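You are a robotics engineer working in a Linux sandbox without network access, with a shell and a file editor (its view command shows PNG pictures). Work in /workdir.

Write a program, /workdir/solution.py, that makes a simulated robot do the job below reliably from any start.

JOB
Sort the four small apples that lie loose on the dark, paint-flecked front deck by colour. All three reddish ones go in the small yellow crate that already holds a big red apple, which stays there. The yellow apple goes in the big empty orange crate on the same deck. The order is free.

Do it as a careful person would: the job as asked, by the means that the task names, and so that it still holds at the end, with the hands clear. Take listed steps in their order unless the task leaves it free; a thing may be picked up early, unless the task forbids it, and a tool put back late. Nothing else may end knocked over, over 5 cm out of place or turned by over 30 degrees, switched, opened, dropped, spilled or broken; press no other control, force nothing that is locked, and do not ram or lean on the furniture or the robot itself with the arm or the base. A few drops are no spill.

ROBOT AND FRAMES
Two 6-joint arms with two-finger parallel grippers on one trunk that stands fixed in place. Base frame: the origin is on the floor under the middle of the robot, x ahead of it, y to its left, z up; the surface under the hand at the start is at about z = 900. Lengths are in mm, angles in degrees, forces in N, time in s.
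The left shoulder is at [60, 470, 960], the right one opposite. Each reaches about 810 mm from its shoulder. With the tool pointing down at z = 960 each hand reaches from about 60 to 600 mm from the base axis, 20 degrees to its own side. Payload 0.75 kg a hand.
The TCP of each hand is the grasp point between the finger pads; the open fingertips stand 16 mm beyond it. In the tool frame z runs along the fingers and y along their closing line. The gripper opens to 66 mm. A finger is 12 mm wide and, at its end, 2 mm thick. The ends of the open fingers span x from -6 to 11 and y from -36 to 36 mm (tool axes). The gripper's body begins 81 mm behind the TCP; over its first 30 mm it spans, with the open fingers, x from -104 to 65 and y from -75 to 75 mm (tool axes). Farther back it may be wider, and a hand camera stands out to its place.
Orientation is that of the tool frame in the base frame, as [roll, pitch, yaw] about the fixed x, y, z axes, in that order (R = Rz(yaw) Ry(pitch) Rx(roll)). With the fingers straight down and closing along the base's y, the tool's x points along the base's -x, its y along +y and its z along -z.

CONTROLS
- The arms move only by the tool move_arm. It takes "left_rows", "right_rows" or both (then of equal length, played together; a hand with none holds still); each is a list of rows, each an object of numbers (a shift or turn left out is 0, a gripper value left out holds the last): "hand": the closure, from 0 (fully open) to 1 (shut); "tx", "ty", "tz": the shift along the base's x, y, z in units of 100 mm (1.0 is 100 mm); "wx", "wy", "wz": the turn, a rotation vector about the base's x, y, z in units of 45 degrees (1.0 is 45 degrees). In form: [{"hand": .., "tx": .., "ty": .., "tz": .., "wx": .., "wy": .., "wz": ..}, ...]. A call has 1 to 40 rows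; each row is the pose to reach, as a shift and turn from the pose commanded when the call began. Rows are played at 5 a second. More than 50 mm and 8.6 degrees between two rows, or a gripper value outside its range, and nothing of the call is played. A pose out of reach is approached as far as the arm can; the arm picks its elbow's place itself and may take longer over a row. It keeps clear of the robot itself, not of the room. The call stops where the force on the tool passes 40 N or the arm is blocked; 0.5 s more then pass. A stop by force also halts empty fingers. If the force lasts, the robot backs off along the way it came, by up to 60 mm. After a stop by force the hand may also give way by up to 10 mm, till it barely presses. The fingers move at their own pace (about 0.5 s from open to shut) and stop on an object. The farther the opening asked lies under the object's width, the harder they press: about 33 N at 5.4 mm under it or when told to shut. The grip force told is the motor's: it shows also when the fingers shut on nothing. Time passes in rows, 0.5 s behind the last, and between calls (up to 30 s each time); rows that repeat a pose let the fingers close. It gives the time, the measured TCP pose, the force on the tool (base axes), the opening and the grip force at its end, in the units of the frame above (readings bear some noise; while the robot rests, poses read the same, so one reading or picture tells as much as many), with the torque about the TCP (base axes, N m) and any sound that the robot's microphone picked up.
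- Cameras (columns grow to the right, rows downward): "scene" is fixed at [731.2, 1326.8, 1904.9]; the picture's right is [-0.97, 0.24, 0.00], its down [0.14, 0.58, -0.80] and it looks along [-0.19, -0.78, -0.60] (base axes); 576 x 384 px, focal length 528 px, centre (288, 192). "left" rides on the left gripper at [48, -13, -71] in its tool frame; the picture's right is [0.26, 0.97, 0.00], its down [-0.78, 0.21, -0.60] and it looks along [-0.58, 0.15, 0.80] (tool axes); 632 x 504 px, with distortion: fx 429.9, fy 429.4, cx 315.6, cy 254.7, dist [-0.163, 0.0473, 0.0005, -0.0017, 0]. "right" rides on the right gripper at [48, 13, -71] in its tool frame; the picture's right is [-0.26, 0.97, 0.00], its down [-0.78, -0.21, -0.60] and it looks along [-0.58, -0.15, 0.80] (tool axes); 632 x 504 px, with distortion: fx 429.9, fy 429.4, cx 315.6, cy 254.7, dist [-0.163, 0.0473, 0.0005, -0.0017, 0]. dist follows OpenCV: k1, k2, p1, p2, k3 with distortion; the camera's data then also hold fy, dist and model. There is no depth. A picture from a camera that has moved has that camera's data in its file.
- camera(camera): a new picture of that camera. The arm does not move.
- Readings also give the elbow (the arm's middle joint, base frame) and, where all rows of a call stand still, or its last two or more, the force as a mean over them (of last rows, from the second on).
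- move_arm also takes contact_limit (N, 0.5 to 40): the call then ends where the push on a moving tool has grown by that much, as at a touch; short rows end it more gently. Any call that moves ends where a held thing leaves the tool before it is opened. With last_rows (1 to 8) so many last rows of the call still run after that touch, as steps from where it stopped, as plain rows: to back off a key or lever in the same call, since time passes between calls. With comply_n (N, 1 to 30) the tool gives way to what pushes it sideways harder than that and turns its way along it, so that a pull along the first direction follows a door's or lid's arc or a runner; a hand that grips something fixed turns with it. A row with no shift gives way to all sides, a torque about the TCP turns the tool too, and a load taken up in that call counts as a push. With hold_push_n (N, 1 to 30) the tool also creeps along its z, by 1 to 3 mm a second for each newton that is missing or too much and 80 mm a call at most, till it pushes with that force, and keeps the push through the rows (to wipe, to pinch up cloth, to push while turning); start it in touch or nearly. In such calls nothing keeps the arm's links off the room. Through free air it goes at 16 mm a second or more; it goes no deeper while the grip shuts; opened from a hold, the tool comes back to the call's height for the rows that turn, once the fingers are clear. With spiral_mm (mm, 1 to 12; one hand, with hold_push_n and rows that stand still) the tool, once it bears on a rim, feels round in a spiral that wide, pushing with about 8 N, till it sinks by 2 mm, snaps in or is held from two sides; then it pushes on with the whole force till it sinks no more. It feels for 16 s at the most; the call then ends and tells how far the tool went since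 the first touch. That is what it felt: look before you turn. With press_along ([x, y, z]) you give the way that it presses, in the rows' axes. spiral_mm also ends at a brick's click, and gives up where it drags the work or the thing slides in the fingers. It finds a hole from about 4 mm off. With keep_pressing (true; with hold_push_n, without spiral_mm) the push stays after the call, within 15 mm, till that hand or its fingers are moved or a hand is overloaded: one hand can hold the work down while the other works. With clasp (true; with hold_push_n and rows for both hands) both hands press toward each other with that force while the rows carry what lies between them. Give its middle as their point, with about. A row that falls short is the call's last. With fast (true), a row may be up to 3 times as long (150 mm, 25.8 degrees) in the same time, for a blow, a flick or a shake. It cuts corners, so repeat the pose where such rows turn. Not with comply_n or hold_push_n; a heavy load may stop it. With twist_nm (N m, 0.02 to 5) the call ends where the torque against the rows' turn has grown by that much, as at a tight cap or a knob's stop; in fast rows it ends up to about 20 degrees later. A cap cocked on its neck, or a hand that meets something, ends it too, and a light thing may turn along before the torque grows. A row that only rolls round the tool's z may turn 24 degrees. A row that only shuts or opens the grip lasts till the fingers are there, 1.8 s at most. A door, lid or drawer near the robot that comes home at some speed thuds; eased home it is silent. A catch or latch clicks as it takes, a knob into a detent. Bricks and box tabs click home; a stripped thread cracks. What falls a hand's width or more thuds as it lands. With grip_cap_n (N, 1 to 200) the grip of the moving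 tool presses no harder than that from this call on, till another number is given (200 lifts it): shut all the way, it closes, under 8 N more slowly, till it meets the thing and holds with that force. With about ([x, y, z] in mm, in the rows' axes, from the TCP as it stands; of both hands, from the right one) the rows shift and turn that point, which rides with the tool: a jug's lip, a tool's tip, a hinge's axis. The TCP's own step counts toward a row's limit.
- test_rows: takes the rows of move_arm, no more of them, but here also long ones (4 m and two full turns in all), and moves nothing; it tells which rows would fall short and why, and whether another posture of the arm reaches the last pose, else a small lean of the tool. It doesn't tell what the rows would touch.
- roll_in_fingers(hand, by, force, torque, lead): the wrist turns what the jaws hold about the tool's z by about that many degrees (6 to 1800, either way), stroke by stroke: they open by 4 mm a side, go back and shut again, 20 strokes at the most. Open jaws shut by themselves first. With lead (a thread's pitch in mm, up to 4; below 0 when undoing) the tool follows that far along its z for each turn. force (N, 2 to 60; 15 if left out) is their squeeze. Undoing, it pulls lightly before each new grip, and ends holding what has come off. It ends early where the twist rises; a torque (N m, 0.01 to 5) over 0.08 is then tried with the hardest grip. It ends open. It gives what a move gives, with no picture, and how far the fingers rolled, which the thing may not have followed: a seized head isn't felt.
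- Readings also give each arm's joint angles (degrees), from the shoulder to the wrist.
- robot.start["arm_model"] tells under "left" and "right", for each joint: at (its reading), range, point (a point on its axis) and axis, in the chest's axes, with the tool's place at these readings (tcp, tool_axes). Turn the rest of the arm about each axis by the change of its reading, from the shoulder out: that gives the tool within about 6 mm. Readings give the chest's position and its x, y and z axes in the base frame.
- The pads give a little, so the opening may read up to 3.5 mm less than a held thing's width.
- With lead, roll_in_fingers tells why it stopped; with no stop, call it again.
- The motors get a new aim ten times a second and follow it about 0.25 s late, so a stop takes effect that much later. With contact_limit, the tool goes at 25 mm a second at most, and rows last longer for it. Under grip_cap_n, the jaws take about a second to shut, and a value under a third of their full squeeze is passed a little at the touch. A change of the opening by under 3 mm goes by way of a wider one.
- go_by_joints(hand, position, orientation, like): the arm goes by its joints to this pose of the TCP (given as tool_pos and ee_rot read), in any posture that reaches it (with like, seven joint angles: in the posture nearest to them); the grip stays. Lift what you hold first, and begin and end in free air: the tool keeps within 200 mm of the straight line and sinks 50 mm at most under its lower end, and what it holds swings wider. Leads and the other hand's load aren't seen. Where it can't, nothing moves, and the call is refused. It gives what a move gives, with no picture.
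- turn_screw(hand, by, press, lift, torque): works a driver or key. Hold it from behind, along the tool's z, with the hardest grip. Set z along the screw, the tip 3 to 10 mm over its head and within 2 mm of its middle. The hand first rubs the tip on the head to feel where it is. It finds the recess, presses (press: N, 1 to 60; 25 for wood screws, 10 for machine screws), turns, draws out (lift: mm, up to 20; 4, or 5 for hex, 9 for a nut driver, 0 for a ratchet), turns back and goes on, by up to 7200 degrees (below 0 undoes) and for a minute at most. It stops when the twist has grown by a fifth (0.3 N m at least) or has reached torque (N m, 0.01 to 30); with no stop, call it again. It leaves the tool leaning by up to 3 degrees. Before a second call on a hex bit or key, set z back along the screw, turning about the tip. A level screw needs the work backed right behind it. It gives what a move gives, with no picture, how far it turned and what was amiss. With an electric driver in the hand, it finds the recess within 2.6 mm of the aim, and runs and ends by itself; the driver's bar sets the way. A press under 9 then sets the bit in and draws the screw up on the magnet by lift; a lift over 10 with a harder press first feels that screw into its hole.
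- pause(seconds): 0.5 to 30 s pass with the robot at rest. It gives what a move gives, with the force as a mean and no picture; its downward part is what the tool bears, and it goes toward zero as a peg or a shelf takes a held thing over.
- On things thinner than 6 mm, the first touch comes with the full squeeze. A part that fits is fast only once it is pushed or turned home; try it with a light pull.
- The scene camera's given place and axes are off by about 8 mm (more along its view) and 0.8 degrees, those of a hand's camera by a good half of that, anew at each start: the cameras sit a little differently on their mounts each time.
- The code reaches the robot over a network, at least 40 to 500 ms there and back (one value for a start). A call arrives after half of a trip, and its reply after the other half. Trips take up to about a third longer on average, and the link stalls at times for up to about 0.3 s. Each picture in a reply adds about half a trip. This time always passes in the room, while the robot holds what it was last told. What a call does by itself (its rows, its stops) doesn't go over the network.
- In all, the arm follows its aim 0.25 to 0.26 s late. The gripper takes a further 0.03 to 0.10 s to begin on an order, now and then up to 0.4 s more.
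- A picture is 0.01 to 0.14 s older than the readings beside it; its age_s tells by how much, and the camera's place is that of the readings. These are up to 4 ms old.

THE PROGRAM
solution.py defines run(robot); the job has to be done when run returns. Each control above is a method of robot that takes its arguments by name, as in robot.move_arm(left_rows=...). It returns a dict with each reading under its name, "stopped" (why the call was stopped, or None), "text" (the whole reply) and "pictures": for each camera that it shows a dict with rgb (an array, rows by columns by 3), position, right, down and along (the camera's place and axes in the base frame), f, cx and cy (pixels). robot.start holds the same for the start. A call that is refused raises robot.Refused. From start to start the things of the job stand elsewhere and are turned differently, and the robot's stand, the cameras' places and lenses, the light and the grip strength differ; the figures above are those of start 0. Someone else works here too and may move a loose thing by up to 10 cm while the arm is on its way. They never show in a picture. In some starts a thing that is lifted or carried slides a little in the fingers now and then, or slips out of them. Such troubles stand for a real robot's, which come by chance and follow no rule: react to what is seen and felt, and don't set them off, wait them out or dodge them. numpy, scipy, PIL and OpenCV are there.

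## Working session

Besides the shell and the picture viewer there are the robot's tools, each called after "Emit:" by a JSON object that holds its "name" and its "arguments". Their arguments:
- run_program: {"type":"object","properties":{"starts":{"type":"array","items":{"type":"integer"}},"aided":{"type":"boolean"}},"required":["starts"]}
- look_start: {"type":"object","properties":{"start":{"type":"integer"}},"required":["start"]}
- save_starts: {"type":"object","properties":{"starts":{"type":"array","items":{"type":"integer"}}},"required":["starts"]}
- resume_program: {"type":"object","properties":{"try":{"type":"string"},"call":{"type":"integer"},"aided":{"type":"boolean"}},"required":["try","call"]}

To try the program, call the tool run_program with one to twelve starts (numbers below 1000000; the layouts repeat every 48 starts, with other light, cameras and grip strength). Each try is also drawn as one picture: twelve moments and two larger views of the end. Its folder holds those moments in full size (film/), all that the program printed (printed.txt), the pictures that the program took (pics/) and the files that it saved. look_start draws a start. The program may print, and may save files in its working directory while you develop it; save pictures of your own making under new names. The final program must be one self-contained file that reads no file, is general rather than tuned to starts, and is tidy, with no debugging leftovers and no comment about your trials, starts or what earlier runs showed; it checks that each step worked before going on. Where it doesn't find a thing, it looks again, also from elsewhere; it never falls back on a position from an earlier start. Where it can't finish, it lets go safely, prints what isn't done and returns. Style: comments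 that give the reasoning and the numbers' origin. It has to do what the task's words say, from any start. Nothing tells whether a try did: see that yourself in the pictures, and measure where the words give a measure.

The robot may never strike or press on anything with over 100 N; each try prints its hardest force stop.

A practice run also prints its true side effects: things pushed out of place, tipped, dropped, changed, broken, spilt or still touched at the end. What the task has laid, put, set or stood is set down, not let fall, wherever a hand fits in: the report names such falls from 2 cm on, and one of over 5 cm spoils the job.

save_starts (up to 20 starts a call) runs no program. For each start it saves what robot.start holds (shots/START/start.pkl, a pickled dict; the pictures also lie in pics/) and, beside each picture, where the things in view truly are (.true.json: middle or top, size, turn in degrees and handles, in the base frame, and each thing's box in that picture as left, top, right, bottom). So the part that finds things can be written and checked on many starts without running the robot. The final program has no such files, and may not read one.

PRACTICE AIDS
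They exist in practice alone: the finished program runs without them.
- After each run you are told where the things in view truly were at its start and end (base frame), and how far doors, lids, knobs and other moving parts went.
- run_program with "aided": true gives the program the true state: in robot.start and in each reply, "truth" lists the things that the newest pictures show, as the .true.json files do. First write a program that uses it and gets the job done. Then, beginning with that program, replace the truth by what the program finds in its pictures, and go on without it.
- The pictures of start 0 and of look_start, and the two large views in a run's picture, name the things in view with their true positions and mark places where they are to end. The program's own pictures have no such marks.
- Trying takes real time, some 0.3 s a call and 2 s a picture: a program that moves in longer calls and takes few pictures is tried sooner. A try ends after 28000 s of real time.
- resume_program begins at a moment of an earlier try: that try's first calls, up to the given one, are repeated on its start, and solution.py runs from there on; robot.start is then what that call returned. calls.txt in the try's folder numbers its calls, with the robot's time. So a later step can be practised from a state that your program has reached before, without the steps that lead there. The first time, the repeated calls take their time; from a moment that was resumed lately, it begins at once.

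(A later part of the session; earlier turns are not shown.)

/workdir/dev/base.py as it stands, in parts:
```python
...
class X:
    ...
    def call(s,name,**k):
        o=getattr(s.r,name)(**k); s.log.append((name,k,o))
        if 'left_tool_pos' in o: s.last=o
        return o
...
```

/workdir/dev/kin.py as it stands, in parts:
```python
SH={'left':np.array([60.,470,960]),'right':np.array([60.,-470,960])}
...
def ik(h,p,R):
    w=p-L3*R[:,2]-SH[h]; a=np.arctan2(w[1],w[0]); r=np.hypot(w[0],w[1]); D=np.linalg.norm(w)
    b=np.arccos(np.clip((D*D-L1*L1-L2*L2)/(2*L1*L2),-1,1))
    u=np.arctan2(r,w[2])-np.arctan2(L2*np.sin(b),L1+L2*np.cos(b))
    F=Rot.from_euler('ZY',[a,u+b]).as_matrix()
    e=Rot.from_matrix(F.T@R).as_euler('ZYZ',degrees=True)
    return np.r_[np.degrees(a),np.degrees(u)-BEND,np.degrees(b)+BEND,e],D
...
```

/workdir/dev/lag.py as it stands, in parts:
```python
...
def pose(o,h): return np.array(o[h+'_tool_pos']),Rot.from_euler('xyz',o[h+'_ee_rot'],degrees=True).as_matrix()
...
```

Emit:
{"name": "run_program", "arguments": {"starts": [0,2,5], "aided": true}}

```text
start 0: the program ran to its end; ended at 158 s after 106 calls; force stops 0; side effects: none; picture: runs/004_start0/film.png
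truly, at the start (base frame, mm): undersized apple middle [488.0, -71.0, 929.0], turned 29.0 degrees; yellow picking crate middle [685.0, -170.0, 942.0], turned 90.0 degrees; undersized apple middle [484.0, -260.0, 929.0], turned -157.0 degrees; undersized apple middle [490.0, -160.0, 931.0], turned 176.0 degrees; undersized apple middle [516.0, 41.0, 927.0], turned -10.0 degrees; crate middle [557.0, 407.0, 950.0], turned -53.0 degrees; apple middle [735.0, -271.0, 945.0], turned 90.0 degrees
truly, at the end (base frame, mm): undersized apple middle [490.0, -70.0, 929.0], turned 29.0 degrees; yellow picking crate middle [685.0, -170.0, 942.0], turned 90.0 degrees; undersized apple middle [484.0, -261.0, 929.0], turned -157.0 degrees; undersized apple middle [489.0, -161.0, 931.0], turned 177.0 degrees; undersized apple middle [516.0, 41.0, 927.0], turned -10.0 degrees; crate middle [557.0, 407.0, 950.0], turned -53.0 degrees; apple middle [735.0, -271.0, 945.0], turned 90.0 degrees
] dq [ 0.11  2.61  0.2  -0.02 -0.46 -0.01] F [21.2, 16.6, 4.4] 134.1 
APPLE {'name': 'undersized apple', 'centre': [488.0, -71.0, 929.0], 'size': [60.0, 60.0, 59.0], 'yaw': 29.0, 'tilt': 0, 'foot_top_z': [900.0, 959.0]} 0 12
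r [ 460.  -97. 1028.] dp [  2.5  -1.4 -25.4] q [43. 34. 51. -0. 86.  0.] dq [-0.19  2.61  0.03 -0.26  0.47  0.42] F [16.4, 14.5, 4.4] 137.4 
r [ 479.  -75. 1009.] dp [-0.2 -2.1 -8.1] q [43. 40. 40. -0. 88.  0.] dq [-0.07  0.35  0.78 -0.2  -0.03  0.03] F [-12.6, -13.7, -4.2] 139.1 
r [482. -75. 992.] dp [-0.4 -0.7 -4.3] q [43. 40. 43. -0. 85.  0.] dq [ 0.05  0.41 -0.01 -0.23  0.3   0.16] F [5.9, 4.9, 7.0] 140.4 
r [486. -73. 963.] dp [-1.3 -0.2 -3.5] q [43. 41. 47. -0. 80.  0.] dq [ 0.16  0.4  -0.15 -0.25  0.45  0.29] F [4.1, 5.6, 7.5] 142.0 
r [491. -69. 933.] dp [-1.5  0.2 -4. ] q [43. 43. 49. -0. 76.  0.] dq [ 0.2   0.48 -0.21 -0.25  0.43  0.24] F [3.5, 4.4, 6.0] 144.0 
r [491. -69. 933.] dp [-1.1  0.  -4.9] q [43. 43. 49. -0. 76.  0.] dq [ 0.12  0.54 -0.14 -0.13  0.3   0.14] F [7.6, 8.1, 11.4] 145.9 
GRIP 53.2 33.0
r [485. -75. 972.] dp [ -2.4  -1.5 -35.7] q [43. 43. 47. -0. 81.  0.] dq [ 0.1   2.93  1.08 -0.12 -0.31  0.11] F [-3.1, -2.3, -10.3] 147.6 
GRIP 53.2 32.4 [{'name': 'undersized apple', 'centre': [481.0, -78.0, 938.0], 'size': [60.0, 60.0, 59.0], 'yaw': 29.0, 'tilt': 3, 'foot_top_z': [907.0, 969.0]}] [482.9 -76.  936.5]
r [493. -67. 964.] dp [ -1.9  -2.  -10.5] q [43. 44. 43. -0. 82. -0.] dq [ 0.02  0.37  1.16 -0.1  -0.23  0.03] F [-23.4, -21.7, -8.4] 149.2 
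r [492. -67. 939.] dp [-0.6 -1.9 -9.2] q [43. 44. 47. -0. 78. -0.] dq [-0.06  0.9  -0.07 -0.09  0.46 -0.05] F [6.2, 6.2, 4.4] 150.7 
r [492. -67. 936.] dp [ 0.3 -1.4 -7.3] q [43. 44. 47. -0. 78. -0.] dq [-0.09  1.   -0.58 -0.08  0.68 -0.08] F [8.9, 8.6, 9.6] 151.8 
r [492. -67. 933.] dp [ 0.5 -1.3 -4.4] q [43. 44. 47. -0. 77. -0.] dq [-0.09  0.83 -0.8  -0.08  0.87 -0.08] F [16.6, 15.3, 14.3] 152.8 
r [492. -67. 933.] dp [ 0.7 -1.  -4.5] q [43. 44. 48. -0. 77. -0.] dq [-0.09  0.73 -0.56 -0.08  0.54 -0.07] F [11.9, 11.2, 4.2] 154.3 
OPEN 66.0 0.0
r [483. -75. 991.] dp [ -0.6  -1.7 -34.6] q [43. 43. 44. -0. 84. -0.] dq [-0.05  2.66  1.39 -0.09 -0.55 -0.05] F [-0.3, -1.9, -9.0] 156.4 
AFTER [{'name': 'undersized apple', 'centre': [490.0, -70.0, 929.0], 'size': [60.0, 60.0, 59.0], 'yaw': 29.0, 'tilt': 0, 'foot_top_z': [900.0, 959.0]}]
r [ 460.  -97. 1028.] dp [  2.5   2.1 -26.4] q [43. 34. 51. -0. 85.  0.] dq [ 0.02  2.66  0.18 -0.1  -0.35  0.02] F [20.9, 20.3, 4.9] 158.1

start 2: the program ran to its end; ended at 169 s after 106 calls; force stops 0; side effects: none; picture: runs/004_start2/film.png
truly, at the start (base frame, mm): undersized apple middle [412.0, -70.0, 929.0], turned 116.0 degrees; yellow picking crate middle [610.0, -170.0, 942.0], turned 90.0 degrees; undersized apple middle [394.0, -277.0, 929.0], turned -156.0 degrees; undersized apple middle [417.0, -163.0, 931.0], turned 174.0 degrees; undersized apple middle [408.0, 43.0, 927.0], turned 99.0 degrees; crate middle [635.0, 339.0, 950.0], turned 173.0 degrees; apple middle [660.0, -271.0, 945.0], turned 90.0 degrees
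truly, at the end (base frame, mm): undersized apple middle [411.0, -69.0, 929.0], turned 116.0 degrees; yellow picking crate middle [610.0, -170.0, 942.0], turned 90.0 degrees; undersized apple middle [395.0, -279.0, 929.0], turned -155.0 degrees; undersized apple middle [418.0, -163.0, 931.0], turned 174.0 degrees; undersized apple middle [408.0, 43.0, 927.0], turned 99.0 degrees; crate middle [635.0, 339.0, 950.0], turned 173.0 degrees; apple middle [660.0, -271.0, 945.0], turned 90.0 degrees
0.2, -0.9, -8.4] 142.9 
APPLE {'name': 'undersized apple', 'centre': [412.0, -70.0, 929.0], 'size': [60.0, 60.0, 59.0], 'yaw': 116.0, 'tilt': 0, 'foot_top_z': [900.0, 959.0]} 0 0
r [ 401.  -83. 1030.] dp [ 1.  -2.2 -6.7] q [ 48.  35.  44.   0. 101.   0.] dq [-0.24  0.19  0.96  0.   -0.35  0.21] F [-20.3, -24.0, -12.9] 146.6 
r [413. -66. 991.] dp [-0.9 -4.  -7.3] q [49. 40. 44.  0. 97.  0.] dq [-0.21 -0.11  1.6   0.   -0.29 -0.06] F [-20.0, -22.9, -6.3] 148.6 
r [415. -64. 991.] dp [ 0.1 -2.6 -7. ] q [49. 41. 42.  0. 98.  0.] dq [-0.19 -0.13  1.59  0.   -0.75 -0.04] F [-22.5, -25.8, -10.8] 149.8 
r [414. -65. 966.] dp [  0.8  -1.  -14.9] q [49. 41. 48.  0. 93.  0.] dq [-0.13  1.53  0.09  0.01 -0.03  0.02] F [14.8, 16.0, 5.6] 151.4 
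r [413. -67. 944.] dp [ -0.1  -1.  -19.8] q [49. 41. 53.  0. 88.  0.] dq [-0.06  2.14 -0.05  0.    0.01 -0.01] F [16.0, 19.0, 4.0] 153.5 
r [413. -67. 944.] dp [ -0.9  -1.6 -19.9] q [49. 41. 53.  0. 88.  0.] dq [-0.08  1.87  0.46  0.1  -0.23 -0.03] F [18.8, 21.9, 6.9] 155.7 
GRIP 53.8 25.1
r [413. -67. 984.] dp [ -1.2  -2.  -22.2] q [49. 41. 46.  0. 95.  0.] dq [-0.04  1.35  1.85  0.01 -0.89  0.11] F [-11.2, -13.2, -10.6] 157.8 
GRIP 53.8 24.6 [{'name': 'undersized apple', 'centre': [411.0, -70.0, 967.0], 'size': [60.0, 60.0, 59.0], 'yaw': 116.0, 'tilt': 0, 'foot_top_z': [938.0, 997.0]}] [412.  -68.7 961.7]
r [414. -66. 946.] dp [ -0.8  -1.4 -16.7] q [49. 41. 52.  0. 89.  0.] dq [-0.03  1.75  0.06  0.01  0.19  0.02] F [9.3, 10.0, 2.7] 160.1 
r [413. -67. 941.] dp [ -0.7  -1.1 -16.6] q [49. 41. 53.  0. 88.  0.] dq [-0.02  1.97 -0.36  0.01  0.48  0.03] F [14.4, 17.1, 5.2] 161.4 
r [413. -67. 938.] dp [ -0.6  -1.1 -13.7] q [49. 41. 53.  0. 87.  0.] dq [-0.03  1.76 -0.52  0.01  0.67  0.02] F [18.5, 19.7, 9.5] 162.6 
r [413. -67. 935.] dp [ -0.3  -0.8 -10.7] q [49. 41. 54.  0. 87.  0.] dq [-0.03  1.53 -0.7   0.    0.77  0.02] F [15.8, 19.2, 11.6] 163.8 
r [413. -67. 935.] dp [ -0.5  -1.1 -14.5] q [49. 41. 54.  0. 86.  0.] dq [-0.04  1.52  0.04  0.    0.03  0.02] F [15.4, 18.3, 6.6] 165.0 
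OPEN 65.9 0.1
r [413. -67. 995.] dp [-0.5 -1.3 -8.7] q [49. 41. 42.  0. 98.  0.] dq [-0.05  0.5   0.78  0.   -0.18  0.1 ] F [-20.5, -24.0, -9.9] 167.3 
AFTER [{'name': 'undersized apple', 'centre': [411.0, -69.0, 929.0], 'size': [60.0, 60.0, 59.0], 'yaw': 116.0, 'tilt': 0, 'foot_top_z': [900.0, 959.0]}]
r [ 401.  -83. 1030.] dp [  2.    3.2 -26.3] q [ 49.  38.  43.   0. 101.   0.] dq [ 0.07  3.08 -0.31  0.01  0.03  0.22] F [12.1, 13.7, -0.4] 169.2

start 5: the program ran to its end; ended at 173 s after 106 calls; force stops 0; side effects: none; picture: runs/004_start5/film.png
truly, at the start (base frame, mm): undersized apple middle [389.0, -129.0, 929.0], turned -7.0 degrees; yellow picking crate middle [646.0, -222.0, 942.0], turned 28.0 degrees; undersized apple middle [377.0, -338.0, 929.0], turned 174.0 degrees; undersized apple middle [378.0, -224.0, 931.0], turned 51.0 degrees; undersized apple middle [370.0, -40.0, 927.0], turned 42.0 degrees; crate middle [622.0, 347.0, 950.0], turned 136.0 degrees; apple middle [580.0, -313.0, 945.0], turned 28.0 degrees
truly, at the end (base frame, mm): undersized apple middle [388.0, -128.0, 929.0], turned -7.0 degrees; yellow picking crate middle [646.0, -222.0, 942.0], turned 28.0 degrees; undersized apple middle [378.0, -339.0, 929.0], turned 175.0 degrees; undersized apple middle [375.0, -226.0, 931.0], turned 53.0 degrees; undersized apple middle [370.0, -40.0, 927.0], turned 42.0 degrees; crate middle [622.0, 347.0, 950.0], turned 136.0 degrees; apple middle [580.0, -313.0, 945.0], turned 28.0 degrees
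 1.94  0.84  0.24 -0.24  0.02] F [1.7, 0.4, -8.5] 146.9 
APPLE {'name': 'undersized apple', 'centre': [389.0, -129.0, 929.0], 'size': [60.0, 60.0, 59.0], 'yaw': -7.0, 'tilt': 0, 'foot_top_z': [900.0, 959.0]} 0 0
r [ 377. -141. 1030.] dp [-1.3 -2.4 -6.5] q [46. 19. 70.  0. 91.  0.] dq [-0.09 -0.14  1.46  0.   -0.72  0.14] F [-12.9, -14.8, -7.9] 148.8 
r [ 392. -124.  990.] dp [-2.  -2.6 -5.6] q [46. 25. 69.  0. 87.  0.] dq [-0.04  0.21  0.73  0.    0.15  0.09] F [-13.2, -12.4, -4.0] 150.8 
r [ 393. -124.  990.] dp [-2.  -1.8 -6.1] q [46. 25. 69.  0. 87.  0.] dq [0.02 0.35 0.62 0.   0.13 0.15] F [-12.3, -13.2, -3.8] 152.1 
r [ 393. -125.  965.] dp [-0.8  0.1 -1.8] q [46. 26. 72.  0. 82.  0.] dq [ 0.08  0.25 -0.06  0.    0.21  0.2 ] F [1.5, 1.7, 6.1] 153.8 
r [ 392. -127.  931.] dp [-0.8  0.6 -1.2] q [46. 26. 77.  0. 76.  0.] dq [ 0.11  0.31 -0.28  0.    0.36  0.24] F [1.8, 3.4, 6.2] 156.2 
r [ 392. -127.  931.] dp [-0.7  0.4 -2.4] q [46. 27. 78.  0. 76.  0.] dq [ 0.05  0.36 -0.11  0.1   0.16  0.15] F [4.7, 4.0, 10.8] 158.5 
GRIP 55.4 24.1
r [ 392. -127.  971.] dp [ -1.1  -0.7 -16.1] q [46. 26. 73.  0. 83.  0.] dq [0.03 1.77 0.27 0.   0.06 0.15] F [-7.5, -8.3, -7.6] 160.7 
GRIP 55.0 23.5 [{'name': 'undersized apple', 'centre': [388.0, -129.0, 955.0], 'size': [60.0, 60.0, 59.0], 'yaw': -6.0, 'tilt': 2, 'foot_top_z': [925.0, 986.0]}] [ 390.8 -127.7  954.7]
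r [ 392. -126.  944.] dp [ 0.3  0.4 -3.5] q [46. 27. 75.  0. 79.  0.] dq [ 0.    0.75 -0.53  0.    0.49  0.13] F [2.7, 2.6, 5.3] 162.9 
r [ 391. -127.  932.] dp [ 0.1  0.2 -2.8] q [46. 27. 77.  0. 77.  0.] dq [ 0.    0.6  -0.43  0.    0.43  0.03] F [2.0, 1.9, 5.0] 164.3 
r [ 391. -127.  929.] dp [ 0.3  0.4 -0.1] q [46. 27. 77.  0. 77.  0.] dq [ 0.    0.52 -0.83  0.    0.91  0.13] F [5.8, 6.0, 13.9] 165.6 
r [ 391. -127.  926.] dp [0.6 0.7 2.8] q [46. 27. 77.  0. 76.  0.] dq [-0.    0.32 -1.07  0.    1.16  0.13] F [7.6, 7.4, 17.4] 166.9 
r [ 391. -127.  926.] dp [-0.2 -0.  -3.3] q [46. 27. 78.  0. 75.  0.] dq [-0.03  0.49 -0.15  0.1   0.16  0.07] F [2.8, 4.2, 6.0] 168.4 
OPEN 65.9 0.0
r [ 391. -127.  986.] dp [ -1.5  -1.3 -25.3] q [46. 27. 71.  0. 85.  0.] dq [-0.03  2.43  0.99  0.11 -0.42  0.09] F [0.0, 1.5, -8.0] 170.6 
AFTER [{'name': 'undersized apple', 'centre': [388.0, -128.0, 929.0], 'size': [60.0, 60.0, 59.0], 'yaw': -7.0, 'tilt': 0, 'foot_top_z': [900.0, 959.0]}]
r [ 377. -141. 1030.] dp [  0.9   1.5 -23.1] q [46. 22. 69.  0. 91.  0.] dq [ 0.01  2.62  0.42  0.11 -0.14  0.13] F [0.1, 1.1, -8.7] 172.6
```

```bash
cd /workdir; grep -h anchor runs/004_start0/printed.txt; for s in 0 2 5; do grep -A19 "APPLE.*66.0, 67" runs/004_start$s/printed.txt | sed "s/'name': 'undersized apple', //; s/'size.*'yaw//; s/'foot_top.*}//; s/ q \[[^]]*\]//" | sed -n '1p;5,6p;8,10p;12,18p'; done; python3 - <<'E'
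exec(open('dev/lag.py').read().split("if __name__")[0])
for run in('004_start0','004_start2','004_start5'):
  L=pickle.load(open(f'runs/{run}/log.pkl','rb'))
  for h in('left','right'):
    D=[];q0=None
    for n,k,o in L:
        if o.get('arm')==h:
            q=ik(h,*pose(o,h))[0];qc=ik(h,*o['cmd'][h])[0];qj=np.delete(o[h+'_joint angles'],2)
            if q0 is not None and o['cmd'][h][0][2]>1060:
                dp=pose(o,h)[0]-o['cmd'][h][0];a=np.radians(q[0]);D.append(np.r_[qj[1:3]-q0[1:3],np.hypot(*(pose(o,h)[0]-SH[h])[:2]),dp[0]*np.cos(a)+dp[1]*np.sin(a),-dp[0]*np.sin(a)+dp[1]*np.cos(a),dp[2],q-qc])
            q0=qj
    D=np.array(D)
    for s2 in(1,-1):
      for s3 in(1,-1):
        d=D[(D[:,0]*s2>.3)&(D[:,1]*s3>.3)]
        if len(d): print(run[-1],h[0],s2,s3,len(d),d[:,2].mean().round(),'dp',d[:,3:6].mean(0).round(1),d[:,3:6].std(0).round(1),'dq',d[:,7:9].mean(0).round(1),d[:,7:9].std(0).round(1))
E
```

```text
anchor [-1.7  1.2  0.4] 1.1 ['stopped', 'text', 'time_s', 'chest position', 'chest axes', 'truth', 'pictures', 'cmd', 'arm']
anchor [ 4.5  1.7 -8.2] 43.8 ['stopped', 'text', 'time_s', 'chest position', 'chest axes', 'truth', 'pictures', 'cmd', 'arm']
APPLE {'centre': [490.0, -160.0, 931.0], ': 176.0, 'tilt': 4,  -69.78897345918335 0
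r [ 493. -159.  968.] dp [  0.5  -1.4 -11.2] dq [-0.19  1.3  -0.17  0.11  0.3  -0.2 ] F [13.2, 8.5, 7.0] 117.5 
r [ 492. -160.  942.] dp [ -0.4  -1.3 -14.8] dq [-0.12  1.72 -0.22  0.06  0.34 -0.13] F [15.5, 10.4, 5.1] 119.4 
GRIP 63.1 33.6
r [ 492. -160.  982.] dp [ -0.6  -1.2 -18.1] dq [-0.08  1.42  0.95  0.02 -0.44 -0.19] F [-15.9, -12.2, -10.0] 123.0 
GRIP 63.1 32.8 [{'centre': [490.0, -160.0, 969.0], ': 177.0, 'tilt': 4, ] [ 491.4 -161.5  964.1]
r [ 492. -161.  941.] dp [ -0.7  -1.1 -13.7] dq [-0.06  1.55 -0.13  0.    0.29 -0.07] F [21.0, 14.5, 9.9] 126.1 
r [ 492. -161.  938.] dp [ -0.7  -1.2 -10.7] dq [-0.06  1.27 -0.21 -0.02  0.42 -0.06] F [19.4, 12.7, 11.5] 127.1 
r [ 492. -161.  935.] dp [-0.6 -1.2 -7.7] dq [-0.07  0.94 -0.2  -0.01  0.43 -0.07] F [18.7, 12.8, 12.7] 128.2 
r [ 492. -161.  935.] dp [-0.8 -1.1 -7.4] dq [-0.03  0.99 -0.35 -0.05  0.62 -0.13] F [-6.6, -5.3, -2.8] 130.4 
OPEN 66.0 0.0
r [ 492. -161.  995.] dp [ -1.2  -1.  -11.8] dq [ 0.    0.52  1.34 -0.05 -0.6  -0.11] F [-20.3, -14.6, -9.0] 132.5 
AFTER [{'centre': [489.0, -161.0, 931.0], ': 177.0, 'tilt': 4, ]
APPLE {'centre': [417.0, -163.0, 931.0], ': 174.0, 'tilt': 4,  -76.69368582421737 0
r [ 423. -162.  968.] dp [-0.7  0.5 -0.6] dq [ 0.08  0.13 -0.09  0.05  0.18 -0.03] F [3.9, 3.1, 6.5] 125.2 
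r [ 420. -165.  932.] dp [-0.1  0.4  0.8] dq [ 0.04 -0.07 -0.04  0.02  0.01  0.03] F [2.9, 3.3, 9.9] 127.5 
GRIP 64.0 24.3
r [ 420. -165.  972.] dp [ -2.5  -2.  -18.7] dq [-0.02  1.53  1.2   0.08 -0.55 -0.04] F [-5.3, -3.9, -8.1] 131.3 
GRIP 64.0 24.6 [{'centre': [417.0, -164.0, 953.0], ': 174.0, 'tilt': 4, ] [ 417.6 -167.2  952.9]
r [ 421. -165.  934.] dp [-0.2 -0.1 -2.1] dq [-0.03  0.36 -0.17  0.1   0.24 -0.06] F [3.9, 4.3, 8.5] 134.9 
r [ 421. -165.  931.] dp [0.2 0.2 0.7] dq [-0.01  0.17 -0.41  0.05  0.46 -0.03] F [7.5, 6.3, 14.9] 136.1 
r [ 421. -165.  928.] dp [0.2 0.1 3.6] dq [-0.01 -0.21 -0.37  0.02  0.48 -0.02] F [10.6, 10.3, 17.9] 137.3 
r [ 421. -165.  928.] dp [-0.3 -0.4 -1.6] dq [-0.03  0.14  0.09  0.05 -0.02 -0.04] F [2.1, 1.0, 6.4] 138.8 
OPEN 65.9 0.0
r [ 421. -165.  988.] dp [ -1.7  -2.5 -25.7] dq [-0.13  2.25  1.41  0.09 -0.65 -0.06] F [-1.2, -1.6, -9.4] 141.1 
AFTER [{'centre': [418.0, -163.0, 931.0], ': 174.0, 'tilt': 4, ]
APPLE {'centre': [378.0, -224.0, 931.0], ': 51.0, 'tilt': 4,  -16.72499504211075 0
r [ 383. -221.  964.] dp [-0.8 -0.4 -1.4] dq [ 0.04  0.05  0.22 -0.04 -0.04  0.05] F [1.0, 1.8, 6.3] 128.9 
r [ 382. -222.  932.] dp [-0.1  0.3  1.6] dq [ 0.06 -0.14 -0.11 -0.03  0.16  0.17] F [0.8, 1.3, 8.7] 131.3 
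GRIP 64.0 21.4
r [ 382. -222.  972.] dp [ -2.   -1.2 -18.9] dq [ 0.01  2.18  0.71  0.05 -0.29  0.09] F [-2.5, -1.9, -9.5] 135.3 
GRIP 64.0 21.0 [{'centre': [376.0, -225.0, 952.0], ': 52.0, 'tilt': 6, ] [ 379.6 -223.7  953.5]
r [ 381. -222.  937.] dp [ 0.5  0.3 -2.5] dq [-0.03  0.58 -0.32  0.05  0.25  0.05] F [1.9, 1.5, 5.2] 138.9 
r [ 381. -222.  934.] dp [ 0.6 -0.  -1.4] dq [-0.06  0.43 -0.33  0.02  0.31  0.03] F [3.3, 1.4, 9.7] 140.2 
r [ 381. -222.  931.] dp [0.7 0.1 1.4] dq [-0.06  0.27 -0.67  0.02  0.81  0.03] F [5.1, 2.6, 17.0] 141.4 
r [ 381. -222.  931.] dp [-0.2  0.4 -1.7] dq [-0.04  0.35 -0.15  0.23  0.16 -0.02] F [2.5, 2.1, 6.1] 142.6 
OPEN 65.9 0.0
r [ 381. -222.  991.] dp [ -1.1  -0.5 -19.8] dq [-0.08  2.22  0.82  0.24 -0.49 -0.04] F [-0.3, 0.0, -8.3] 144.9 
AFTER [{'centre': [375.0, -226.0, 931.0], ': 53.0, 'tilt': 4, ]
0 l 1 1 1 617.0 dp [-0.1 -2.4 -4.9] [0. 0. 0.] dq [ 0.5 -0.2] [0. 0.]
0 l 1 -1 6 548.0 dp [-2.4 -0.9 -8.4] [0.9 0.9 2.5] dq [0.1 1.1] [0.1 0.1]
0 l -1 1 12 454.0 dp [  5.1   0.1 -18.3] [1.4 1.5 8.7] dq [2.2 0.1] [0.5 0.3]
0 l -1 -1 4 517.0 dp [  5.2   1.9 -24.2] [1.7 0.2 8. ] dq [2.2 0.7] [0.6 0.2]
0 r 1 -1 8 537.0 dp [-1.3 -0.7 -7.7] [1.4 1.7 2.3] dq [0.3 0.8] [0.2 0.4]
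0 r -1 1 11 475.0 dp [  5.5  -0.4 -19.1] [2.  1.3 5.3] dq [2.3 0. ] [0.6 0.4]
0 r -1 -1 4 504.0 dp [  5.8   0.9 -26.8] [1.8 0.8 7.6] dq [2.4 0.7] [0.4 0.1]
2 l 1 1 1 617.0 dp [ 0.1 -2.8 -3.8] [0. 0. 0.] dq [0.1 0.4] [0. 0.]
2 l 1 -1 6 548.0 dp [-2.2 -1.1 -7.6] [1.3 0.7 2.1] dq [0. 1.] [0.3 0.5]
2 l -1 1 11 435.0 dp [  5.5   0.1 -18.2] [1.5 1.6 8.3] dq [ 2.3 -0. ] [0.5 0.3]
2 l -1 -1 4 518.0 dp [  5.6   1.9 -25.6] [1.7 0.2 7.3] dq [2.5 0.4] [0.6 0.3]
2 r 1 -1 8 536.0 dp [-2.1 -0.4 -8.2] [1.7 1.7 2.1] dq [0.1 1.2] [0.2 0.4]
2 r -1 1 11 475.0 dp [  5.9  -0.1 -19.5] [2.1 1.4 5.4] dq [ 2.4 -0.1] [0.6 0.5]
2 r -1 -1 4 504.0 dp [  6.2   1.5 -27.8] [1.6 0.8 8.1] dq [2.5 0.7] [0.4 0.3]
5 l 1 1 1 618.0 dp [ 0.8 -3.5 -2.9] [0. 0. 0.] dq [ 0.5 -0.5] [0. 0.]
5 l 1 -1 6 548.0 dp [-2.7 -0.7 -8.2] [1.3 1.  2.3] dq [-0.1  1.3] [0.2 0.4]
5 l -1 1 11 435.0 dp [  5.7   0.1 -18. ] [1.2 1.7 7.5] dq [ 2.3 -0.1] [0.5 0.4]
5 l -1 -1 4 518.0 dp [  5.9   2.3 -26.3] [2.2 0.6 8.3] dq [2.6 0.4] [0.6 0.5]
5 r 1 -1 8 536.0 dp [-2.1 -0.8 -7.8] [2.4 1.8 2.8] dq [0.  1.2] [0.5 1. ]
5 r -1 1 10 459.0 dp [  5.1  -0.3 -18.1] [1.9 1.4 3.7] dq [2.2 0.1] [0.5 0.4]
5 r -1 -1 4 504.0 dp [  6.    1.  -26.6] [1.5 0.9 8. ] dq [2.5 0.5] [0.4 0.2]
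```

```bash
cd /workdir; mkdir -p parts; cat > parts/10_arm.py <<'E'
import itertools

import cv2
import numpy as np
from scipy.ndimage import gaussian_filter1d, map_coordinates, maximum_filter
from scipy.optimize import least_squares
from scipy.spatial.transform import Rotation

X, Y, Z = np.eye(3)
norm = np.linalg.norm


class Setback(Exception):
    """A step did not work out; the job looks again and goes on from what it sees."""


def turn(vector):
    """Rotation matrices for rotation vectors given in degrees."""
    vector = np.asarray(vector, float)
    return Rotation.from_rotvec(vector.reshape(-1, 3), degrees=True).as_matrix().reshape(vector.shape + (3,))


def about(axis, angle):
    return turn(np.multiply.outer(angle, axis))


def turn_between(old, new):
    return Rotation.from_matrix(new @ old.T).as_rotvec(degrees=True)


def unit(vector):
    return vector / np.maximum(norm(vector, axis=-1, keepdims=True), 1e-9)


# ---------------------------------------------------------------------------------------------
# Arms
# ---------------------------------------------------------------------------------------------

# Distances between the joint points of robot.start["arm_model"]. The upper arm is cranked, so
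# that the arm is straight when the elbow reads CRANK.
UPPER_ARM, FOREARM, WRIST_TO_TCP, CRANK = 305.9, 300.0, 199.7, 11.3
FINGERS_DOWN = np.diag([-1.0, 1.0, -1.0])
# The joints' ranges less a few degrees. The elbow is kept well bent: as the arm straightens,
# joint friction alone reads as nearly the 40 N that stop a move.
JOINT_MIN = np.array([-120, -95, 33, -90, 15, -168])
JOINT_MAX = np.array([120, 66, 150, 90, 122, 168])


class Arm:
    """Kinematics of one arm, and moves that make up for the friction in its joints."""

    def __init__(self, robot, side):
        self.robot, self.side = robot, side
        self.sign = 1 if side == "left" else -1
        self.shoulder = np.array([60.0, 470.0 * self.sign, 960.0])
        self.command = None  # the pose that rows count from; None while it isn't known
        self.skew = np.zeros(3)  # how the hand is truly turned from its reading, in wrist axes
        self.read(robot.start)

    def read(self, reply):
        self.p = np.array(reply[self.side + "_tool_pos"], float)
        self.R = Rotation.from_euler("xyz", reply[self.side + "_ee_rot"], degrees=True).as_matrix()
        self.opening = reply[self.side + "_opening"]
        self.squeeze = reply[self.side + "_finger_force"]
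        self.force = np.array(reply[self.side + "_ft_force"], float)

    def joints(self, p, R):
        """Joint angles (elbow up) for poses; a pose out of reach gives a straight elbow."""
        wrist = p - WRIST_TO_TCP * R[..., 2] - self.shoulder
        cos_bend = ((wrist ** 2).sum(-1) - UPPER_ARM ** 2 - FOREARM ** 2) / (2 * UPPER_ARM * FOREARM)
        bend = np.arccos(np.clip(cos_bend, -1, 1))
        waist = np.arctan2(wrist[..., 1], wrist[..., 0])
        upper = (np.arctan2(norm(wrist[..., :2], axis=-1), wrist[..., 2])
                 - np.arctan2(FOREARM * np.sin(bend), UPPER_ARM + FOREARM * np.cos(bend)))
        waist, upper, bend = np.degrees([waist, upper, bend])
        m = about(Y, -upper - bend) @ about(Z, -waist) @ R
        roll, pitch, spin = np.degrees([np.arctan2(m[..., 1, 2], m[..., 0, 2]),
                                        np.arccos(np.clip(m[..., 2, 2], -1, 1)),
                                        np.arctan2(m[..., 2, 1], -m[..., 2, 0])])
        return np.stack([waist, upper - CRANK, bend + CRANK, roll, pitch, spin], -1)

    def pose(self, q):
        upper = about(Z, q[0]) @ about(Y, q[1] + CRANK)
        fore = about(Z, q[0]) @ about(Y, q[1] + q[2])
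        R = fore @ about(Z, q[3]) @ about(Y, q[4]) @ about(Z, q[5])
        return self.shoulder + UPPER_ARM * upper[:, 2] + FOREARM * fore[:, 2] + WRIST_TO_TCP * R[:, 2], R

    def reaches(self, p, R):
        q = self.joints(p, R)
        return ((q > JOINT_MIN) & (q < JOINT_MAX)).all(-1)

    def attitude(self, p, lean, spin=0.0, side_lean=0.0):
        """Fingers down, then leaning away from the shoulder and sideways, spun about their length.

        With no spin they close across the arm's plane and the camera is on the shoulder's side.
        """
        out = p - self.shoulder
        bearing = np.degrees(np.arctan2(out[..., 1], out[..., 0]))
        return about(Z, bearing) @ about(Y, -lean) @ about(X, side_lean) @ about(Z, spin) @ FINGERS_DOWN

    def least_lean(self, p, span):
        """The outward lean at which the wrist is no farther than span from the shoulder."""
        out = p - self.shoulder
        far = norm(out, axis=-1)
        at_tcp = np.arccos(np.clip((far ** 2 + WRIST_TO_TCP ** 2 - span ** 2) / (2 * far * WRIST_TO_TCP), -1, 1))
        return np.maximum(0, np.degrees(np.arccos(-out[..., 2] / far) - at_tcp))

    def wrist_axes(self, p, R):
        """The tool's axes with the last joint's turn taken out: the skew is steady in them."""
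        return R @ about(Z, -self.joints(p, R)[..., 5])

    def true_axes(self, p, R):
        return turn(self.wrist_axes(p, R) @ self.skew) @ R

    def swing(self, start, end, step=35.0):
        """Poses between two others, evenly spaced in the joints and so all within reach."""
        q0, q1 = self.joints(*start), self.joints(*end)
        count = int(max(norm(end[0] - start[0]) / step, np.abs(q1 - q0).max() / 7)) + 1
        return [self.pose(q) for q in np.linspace(q0, q1, count + 1)[1:]]

    def anchor(self):
        """Make the commanded pose known: only go_by_joints takes an absolute one."""
        p, R = self.p, self.R
        like = self.joints(p, R) * [-self.sign, 1, 1, -self.sign, 1, -self.sign]
        reply = self.robot.go_by_joints(
            hand=self.side, position=p.tolist(), like=np.insert(like, 2, 0).tolist(),
            orientation=Rotation.from_matrix(R).as_euler("xyz", degrees=True).tolist())
        self.read(reply)
        self.command = p, R

    def move(self, *poses, step=35.0):
        """Pass through the poses, by about step mm a row.

        Shoulder and elbow follow their command when they sink, but trail it when they lift: the
        shoulder by 0.49 degrees per 100 mm of reach, the elbow by 0.8 (readings against commands).
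        Uncorrected, that leaves the hand up to 35 mm low, so a lifting joint is led by as much.
        """
        if self.command is None:
            self.anchor()
        q, aim = self.joints(self.p, self.R), self.joints(*self.command)
        commands = []
        for start, end in itertools.pairwise([(self.p, self.R), *poses]):
            for p, R in self.swing(start, end, step):
                wanted = self.joints(p, R)
                trail = np.array([0, 0.0049 * norm((p - self.shoulder)[:2]), 0.8, 0, 0, 0])
                moving = np.abs(wanted - q) > 0.1
                aim = np.where(moving, wanted - trail * (wanted < q), np.clip(aim, wanted - trail, wanted))
                q = np.where(moving, wanted, q)
                commands.append(self.pose(aim))
        self.play(commands)

    def play(self, commands, **extra):
        """Send commanded poses as rows, split to fit 50 mm and 8.6 degrees a row, 40 rows a call."""
        steps = []
        for (p0, R0), (p1, R1) in itertools.pairwise([self.command, *commands]):
            spin = turn_between(R0, R1)
            count = int(max(norm(p1 - p0) / 49, norm(spin) / 7.5)) + 1
            steps += [(p0 + f * (p1 - p0), turn(f * spin) @ R0) for f in np.arange(1, count + 1) / count]
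        # 16 rows turn by 120 degrees at most, where rotation vectors still add up nearly straight.
        for first in range(0, len(steps), 16):
            p0, R0 = self.command
            part = steps[first:first + 16]
            rows = [dict(zip(("tx", "ty", "tz", "wx", "wy", "wz"),
                             np.r_[(p - p0) / 100, turn_between(R0, R) / 45].tolist()), **extra) for p, R in part]
            reply = self.robot.move_arm(**{self.side + "_rows": rows})
            self.read(reply)
            if reply["stopped"] or "out of reach" in reply["text"]:
                self.command = None
                raise Setback(f"the {self.side} arm stopped: {reply['stopped'] or 'out of reach'}")
            self.command = part[-1]

    def grip(self, closure):
        if self.command is None:
            self.anchor()
        self.play([self.command], hand=closure)
E
cat > dev/logger.py <<'E'


import pickle as _pk, time as _time
np.set_printoptions(suppress=True, precision=1, linewidth=200)
class Logged:
    def __init__(s, r): s._r = r; s.start = r.start; s.Refused = r.Refused; s.log = [('start', {}, r.start)]
    def __getattr__(s, n):
        def f(**k):
            o = getattr(s._r, n)(**k); s.log.append((n, k, o)); return o
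        return f
    def save(s): _pk.dump(s.log, open('log.pkl', 'wb'))
E
cat > dev/e4.py <<'E'
def run(robot):
    r=Logged(robot);a=Arm(r,'right')
    def ap(): return [t for t in r.camera(camera='right')['truth'] if t['size'][0]==66][0]
    try:
        t=ap()
        for ang,dy,dx,dz in [(60,0,0,0),(60,0,0,8),(60,0,0,-8),(90,0,0,0),(120,0,0,0),(150,0,0,0),(0,0,0,0),(30,0,0,0),(60,2.5,0,0),(60,-2.5,0,0),(60,5,0,0),(60,-5,0,0),(60,0,7,0),(60,0,-7,0)]:
          try:
            c=np.array(t['centre']);az=np.degrees(np.arctan2(*(c-a.shoulder)[1::-1]));sp=(t['yaw']+ang-az+180)%180-90
            R=a.attitude(c,0.,sp);g=c+R@[-3+dx,dy,-dz]
            a.move((g+100*Z,R));a.move((g+50*Z,R),step=15);e1=a.p-g-50*Z
            a.move((g+25*Z,R),step=10);e2=a.p-g-25*Z
            a.move((g+12*Z,R),step=5);f=a.force;a.move((g,R),step=5);e3=a.p-g;f2=a.force;t1=ap()
            a.grip(1);op=a.opening;p=a.p
            a.move((p+40*Z,R),step=15);e4=a.p-p-40*Z;a.move((p-2*Z,R),step=10);e5=a.p-p;a.grip(0);t2=ap()
            a.move((p+25*Z,R),step=5);t3=ap();a.move((p+70*Z,R),step=10);t=ap()
            print((ang,dy,dx,dz),'op',op,'Fz',f[2],f2[2],'moved in',t1['centre']-c,t1['tilt'],'lifted',np.subtract(t3['centre'],t2['centre']),np.subtract(t['centre'],t2['centre']),'| err',e1,e2,e3,e4,e5)
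            if t['centre'][2]>940:
                a.move((p-4*Z,R),step=10);a.move((p-4*Z+R[:,0]*30,R),step=5);a.move((p+70*Z+R[:,0]*30,R),step=10);t=ap();print('  side exit',np.subtract(t['centre'],t2['centre']))
          except Setback as e:
            print(e,a.p-g);a.move((a.p+80*Z,a.R));t=ap()
    finally: r.save()
E
cat parts/10_arm.py dev/logger.py dev/e4.py > solution.py
```

```text
(no output)
```

Emit:
{"name": "run_program", "arguments": {"starts": [2], "aided": true}}

```text
start 2: the program crashed; ended at 220 s after 164 calls; force stops 4, the hardest at 40 N; side effects: juice apple is still touched; picture: runs/005_start2/film.png
truly, at the start (base frame, mm): undersized apple middle [412.0, -70.0, 929.0], turned 116.0 degrees; yellow picking crate middle [610.0, -170.0, 942.0], turned 90.0 degrees; undersized apple middle [394.0, -277.0, 929.0], turned -156.0 degrees; undersized apple middle [417.0, -163.0, 931.0], turned 174.0 degrees; undersized apple middle [408.0, 43.0, 927.0], turned 99.0 degrees; crate middle [635.0, 339.0, 950.0], turned 173.0 degrees; apple middle [660.0, -271.0, 945.0], turned 90.0 degrees
truly, at the end (base frame, mm): undersized apple middle [458.0, -35.0, 928.0], turned 158.0 degrees; yellow picking crate middle [610.0, -170.0, 942.0], turned 90.0 degrees; undersized apple middle [394.0, -277.0, 929.0], turned -156.0 degrees; undersized apple middle [320.0, -105.0, 1134.0], turned -7.0 degrees; undersized apple middle [408.0, 43.0, 927.0], turned 100.0 degrees; crate middle [635.0, 339.0, 950.0], turned 173.0 degrees; apple middle [660.0, -271.0, 945.0], turned 90.0 degrees
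[-0.9  0.2 -0.6] [ 0.8  0.1 -4.4] [-0.6 -0.4 -2.4]
  side exit [-16. -24.  70.]
(0, 0, 0, 0) op 65.1 Fz 8.2 7.2 moved in [  4.  -3. -13.] 2 lifted [18. 14. -1.] [18. 14. -1.] | err [ 0.6  1.1 -3.1] [ 0.5  0.3 -3.2] [-0.1  0.1 -2.9] [ 1.   0.7 -2.7] [ 0.3  0.5 -5. ]
(30, 0, 0, 0) op 65.1 Fz 19.2 6.4 moved in [ 3. -1.  0.] 56 lifted [-1.  0.  0.] [-11. -15.  42.] | err [-1.  -2.9 -3.2] [ 0.6 -0.5 -0.6] [ 2.4 -0.2 21.6] [ -4.   -3.9 -24.6] [-0.7  0.4 -0.5]
  side exit [-32.  -1.  39.]
the right arm stopped: stopped in row 2 (right hand): the force on the tool passed its limit at 40 N (the readings are from after the stop); the commanded pose is now the measured one [0.7 0.  6.1]
the right arm stopped: stopped in row 3 (right hand): the force on the tool passed its limit at 40 N (the readings are from after the stop); the commanded pose is now the measured one [-0.7  1.7 19.5]
the right arm stopped: stopped in row 2 (right hand): the force on the tool passed its limit at 40 N (the readings are from after the stop); the commanded pose is now the measured one [ 1.6  3.  -6.1]
the right arm stopped: stopped in row 2 (right hand): the force on the tool passed its limit at 40 N (the readings are from after the stop); the commanded pose is now the measured one [0.  1.6 6.4]
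the right arm stopped: out of reach [-14.1 -14.   53.4]
Traceback (most recent call last):
  File "solution.py", line 196, in run
    a.move((g+100*Z,R));a.move((g+50*Z,R),step=15);e1=a.p-g-50*Z
    ~~~~~~^^^^^^^^^^^^^
  File "solution.py", line 150, in move
    self.play(commands)
    ~~~~~~~~~^^^^^^^^^^
  File "solution.py", line 169, in play
    raise Setback(f"the {self.side} arm stopped: {reply['stopped'] or 'out of reach'}")
<run_path>.Setback: the right arm stopped: out of reach

During handling of the above exception, another exception occurred:

Traceback (most recent call last):
  File "solution.py", line 206, in run
    print(e,a.p-g);a.move((a.p+80*Z,a.R));t=ap()
                   ~~~~~~^^^^^^^^^^^^^^^^
  File "solution.py", line 150, in move
    self.play(commands)
    ~~~~~~~~~^^^^^^^^^^
  File "solution.py", line 169, in play
    raise Setback(f"the {self.side} arm stopped: {reply['stopped'] or 'out of reach'}")
<run_path>.Setback: the right arm stopped: out of reach
```

```bash
cd /workdir; head -c 1500 runs/005_start2/printed.txt
```

```text
(60, 0, 0, 0) op 64.0 Fz 7.2 7.9 moved in [2. 2. 0.] 4 lifted [ 0. -1.  0.] [ 0. -1.  0.] | err [-1.1  1.3 -0.5] [-1.7  1.  -0.7] [0.1 0.8 2. ] [ 0.9  0.5 -5.4] [ 0.2  0.8 -0.1]
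(60, 0, 0, 8) op 64.0 Fz 7.1 8.3 moved in [1. 1. 0.] 4 lifted [ 8. -5.  0.] [ 8. -5.  0.] | err [-0.6  0.5 -1.2] [-0.7  0.6  0. ] [-0.7  0.8  0.8] [ 0.8  0.5 -5.2] [ 0.   0.1 -0.2]
(60, 0, 0, -8) op 60.8 Fz 9.8 6.9 moved in [1. 2. 0.] 4 lifted [-3.  2.  5.] [2. 8. 5.] | err [-0.7  0.2 -0.2] [-0.8  0.2 -0.2] [-0.2 -0.4 -0.2] [ 0.6  0.1 -5.1] [ 0.2 -0.1 -0.4]
(90, 0, 0, 0) op 64.4 Fz 8.3 8.4 moved in [ 9.  0. -4.] 8 lifted [-8. -3.  0.] [-8. -3.  0.] | err [ 0.9 -0.4 -1.8] [ 0.7 -0.4  2. ] [ 0.7 -2.  -0.6] [-0.4  0.2 -4.5] [-0.6  0.4 -0.1]
(120, 0, 0, 0) op 65.1 Fz 10.7 21.7 moved in [ 2. -1.  0.] 4 lifted [ 1.  1. 20.] [ 1.  1. 66.] | err [-0.8 -0.4 -0.8] [-0.5  0.1 -1.3] [ 0.6  0.9 11.1] [-0.2  0.4 -5.7] [-0.9  0.1 -0.1]
  side exit [-25. -12.  66.]
(150, 0, 0, 0) op 65.5 Fz 3.8 4.0 moved in [  1.  -3. -11.] 3 lifted [ 1.  0. 26.] [ 1.  1. 70.] | err [-0.2  0.3 -2.8] [-0.4  0.3 -2.5] [-0.9  0.2 -0.6] [ 0.8  0.1 -4.4] [-0.6 -0.4 -2.4]
  side exit [-16. -24.  70.]
(0, 0, 0, 0) op 65.1 Fz 8.2 7.2 moved in [  4.  -3. -13.] 2 lifted [18. 14. -1.] [18. 14. -1.] | err [ 0.6  1.1 -3.1] [ 0.5  0.3 -3.2] [-0.1  0.1 -2.9] [ 1.   0.7 -2.7] [ 0.3  0.5 -5. ]
(30, 0, 0, 0) op 65.1 Fz 19.2 6.4 moved in [ 3. -1.  0.] 56 lifted [-1.  0.  0.] [-11. -15.  42.] | err [-1.  -2.9 -3.2] [ 0.6 -0.5 -0.6] [ 2.4 -0.2 21.6] [ -4
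```

```bash
cd /workdir; cat > dev/e5.py <<'E'
def run(robot):
    r=Logged(robot);a=Arm(r,'right')
    def ap(s=66): return [t for t in r.camera(camera='right')['truth'] if t['size'][0]==s][0]
    try:
        t=ap()
        for sp in range(-90,91,15):
            c=np.array(t['centre']);R=a.attitude(c,0.,sp);g=c+R@[-3,0,-19]
            a.move((g+80*Z,R));ap();a.move((g+35*Z,R),step=15);ap();a.move((g,R),step=7)
            a.grip(1);op=a.opening;t1=ap();e=(t1['centre']-a.p)@a.R;a.grip(0)
            a.move((g+60*Z,R),step=15);t=ap()
            print(sp,'ang %.0f'%((np.degrees(np.arctan2(R[1,1],R[0,1]))-t1['yaw'])%360),'op',op,e,t1['tilt'],t['centre']-c)
        t=ap(60)
        for dx,dz in[(0,27),(0,23),(0,19),(0,15),(0,11),(0,7),(0,3),(0,-1),(0,-5),(0,-9),(4,10),(-4,10),(8,10),(-8,10),(6,0),(-6,0)]:
            c=np.array(t['centre']);R=a.attitude(c,0.,0);g=c+R@[-3+dx,0,-dz]
            a.move((c+65*Z,R));a.move((c+45*Z,R),step=15);a.move((g,R),step=7)
            a.grip(1);op=a.opening;t1=ap(60);e=(t1['centre']-a.p)@a.R;f=a.squeeze;a.grip(0)
            a.move((g+60*Z,R),step=15);t=ap(60)
            print(dx,dz,'op',op,f,e,t1['tilt'],t['centre']-c)
    finally: r.save()
E
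cat parts/10_arm.py dev/logger.py dev/e5.py > solution.py
```

```text
(no output)
```

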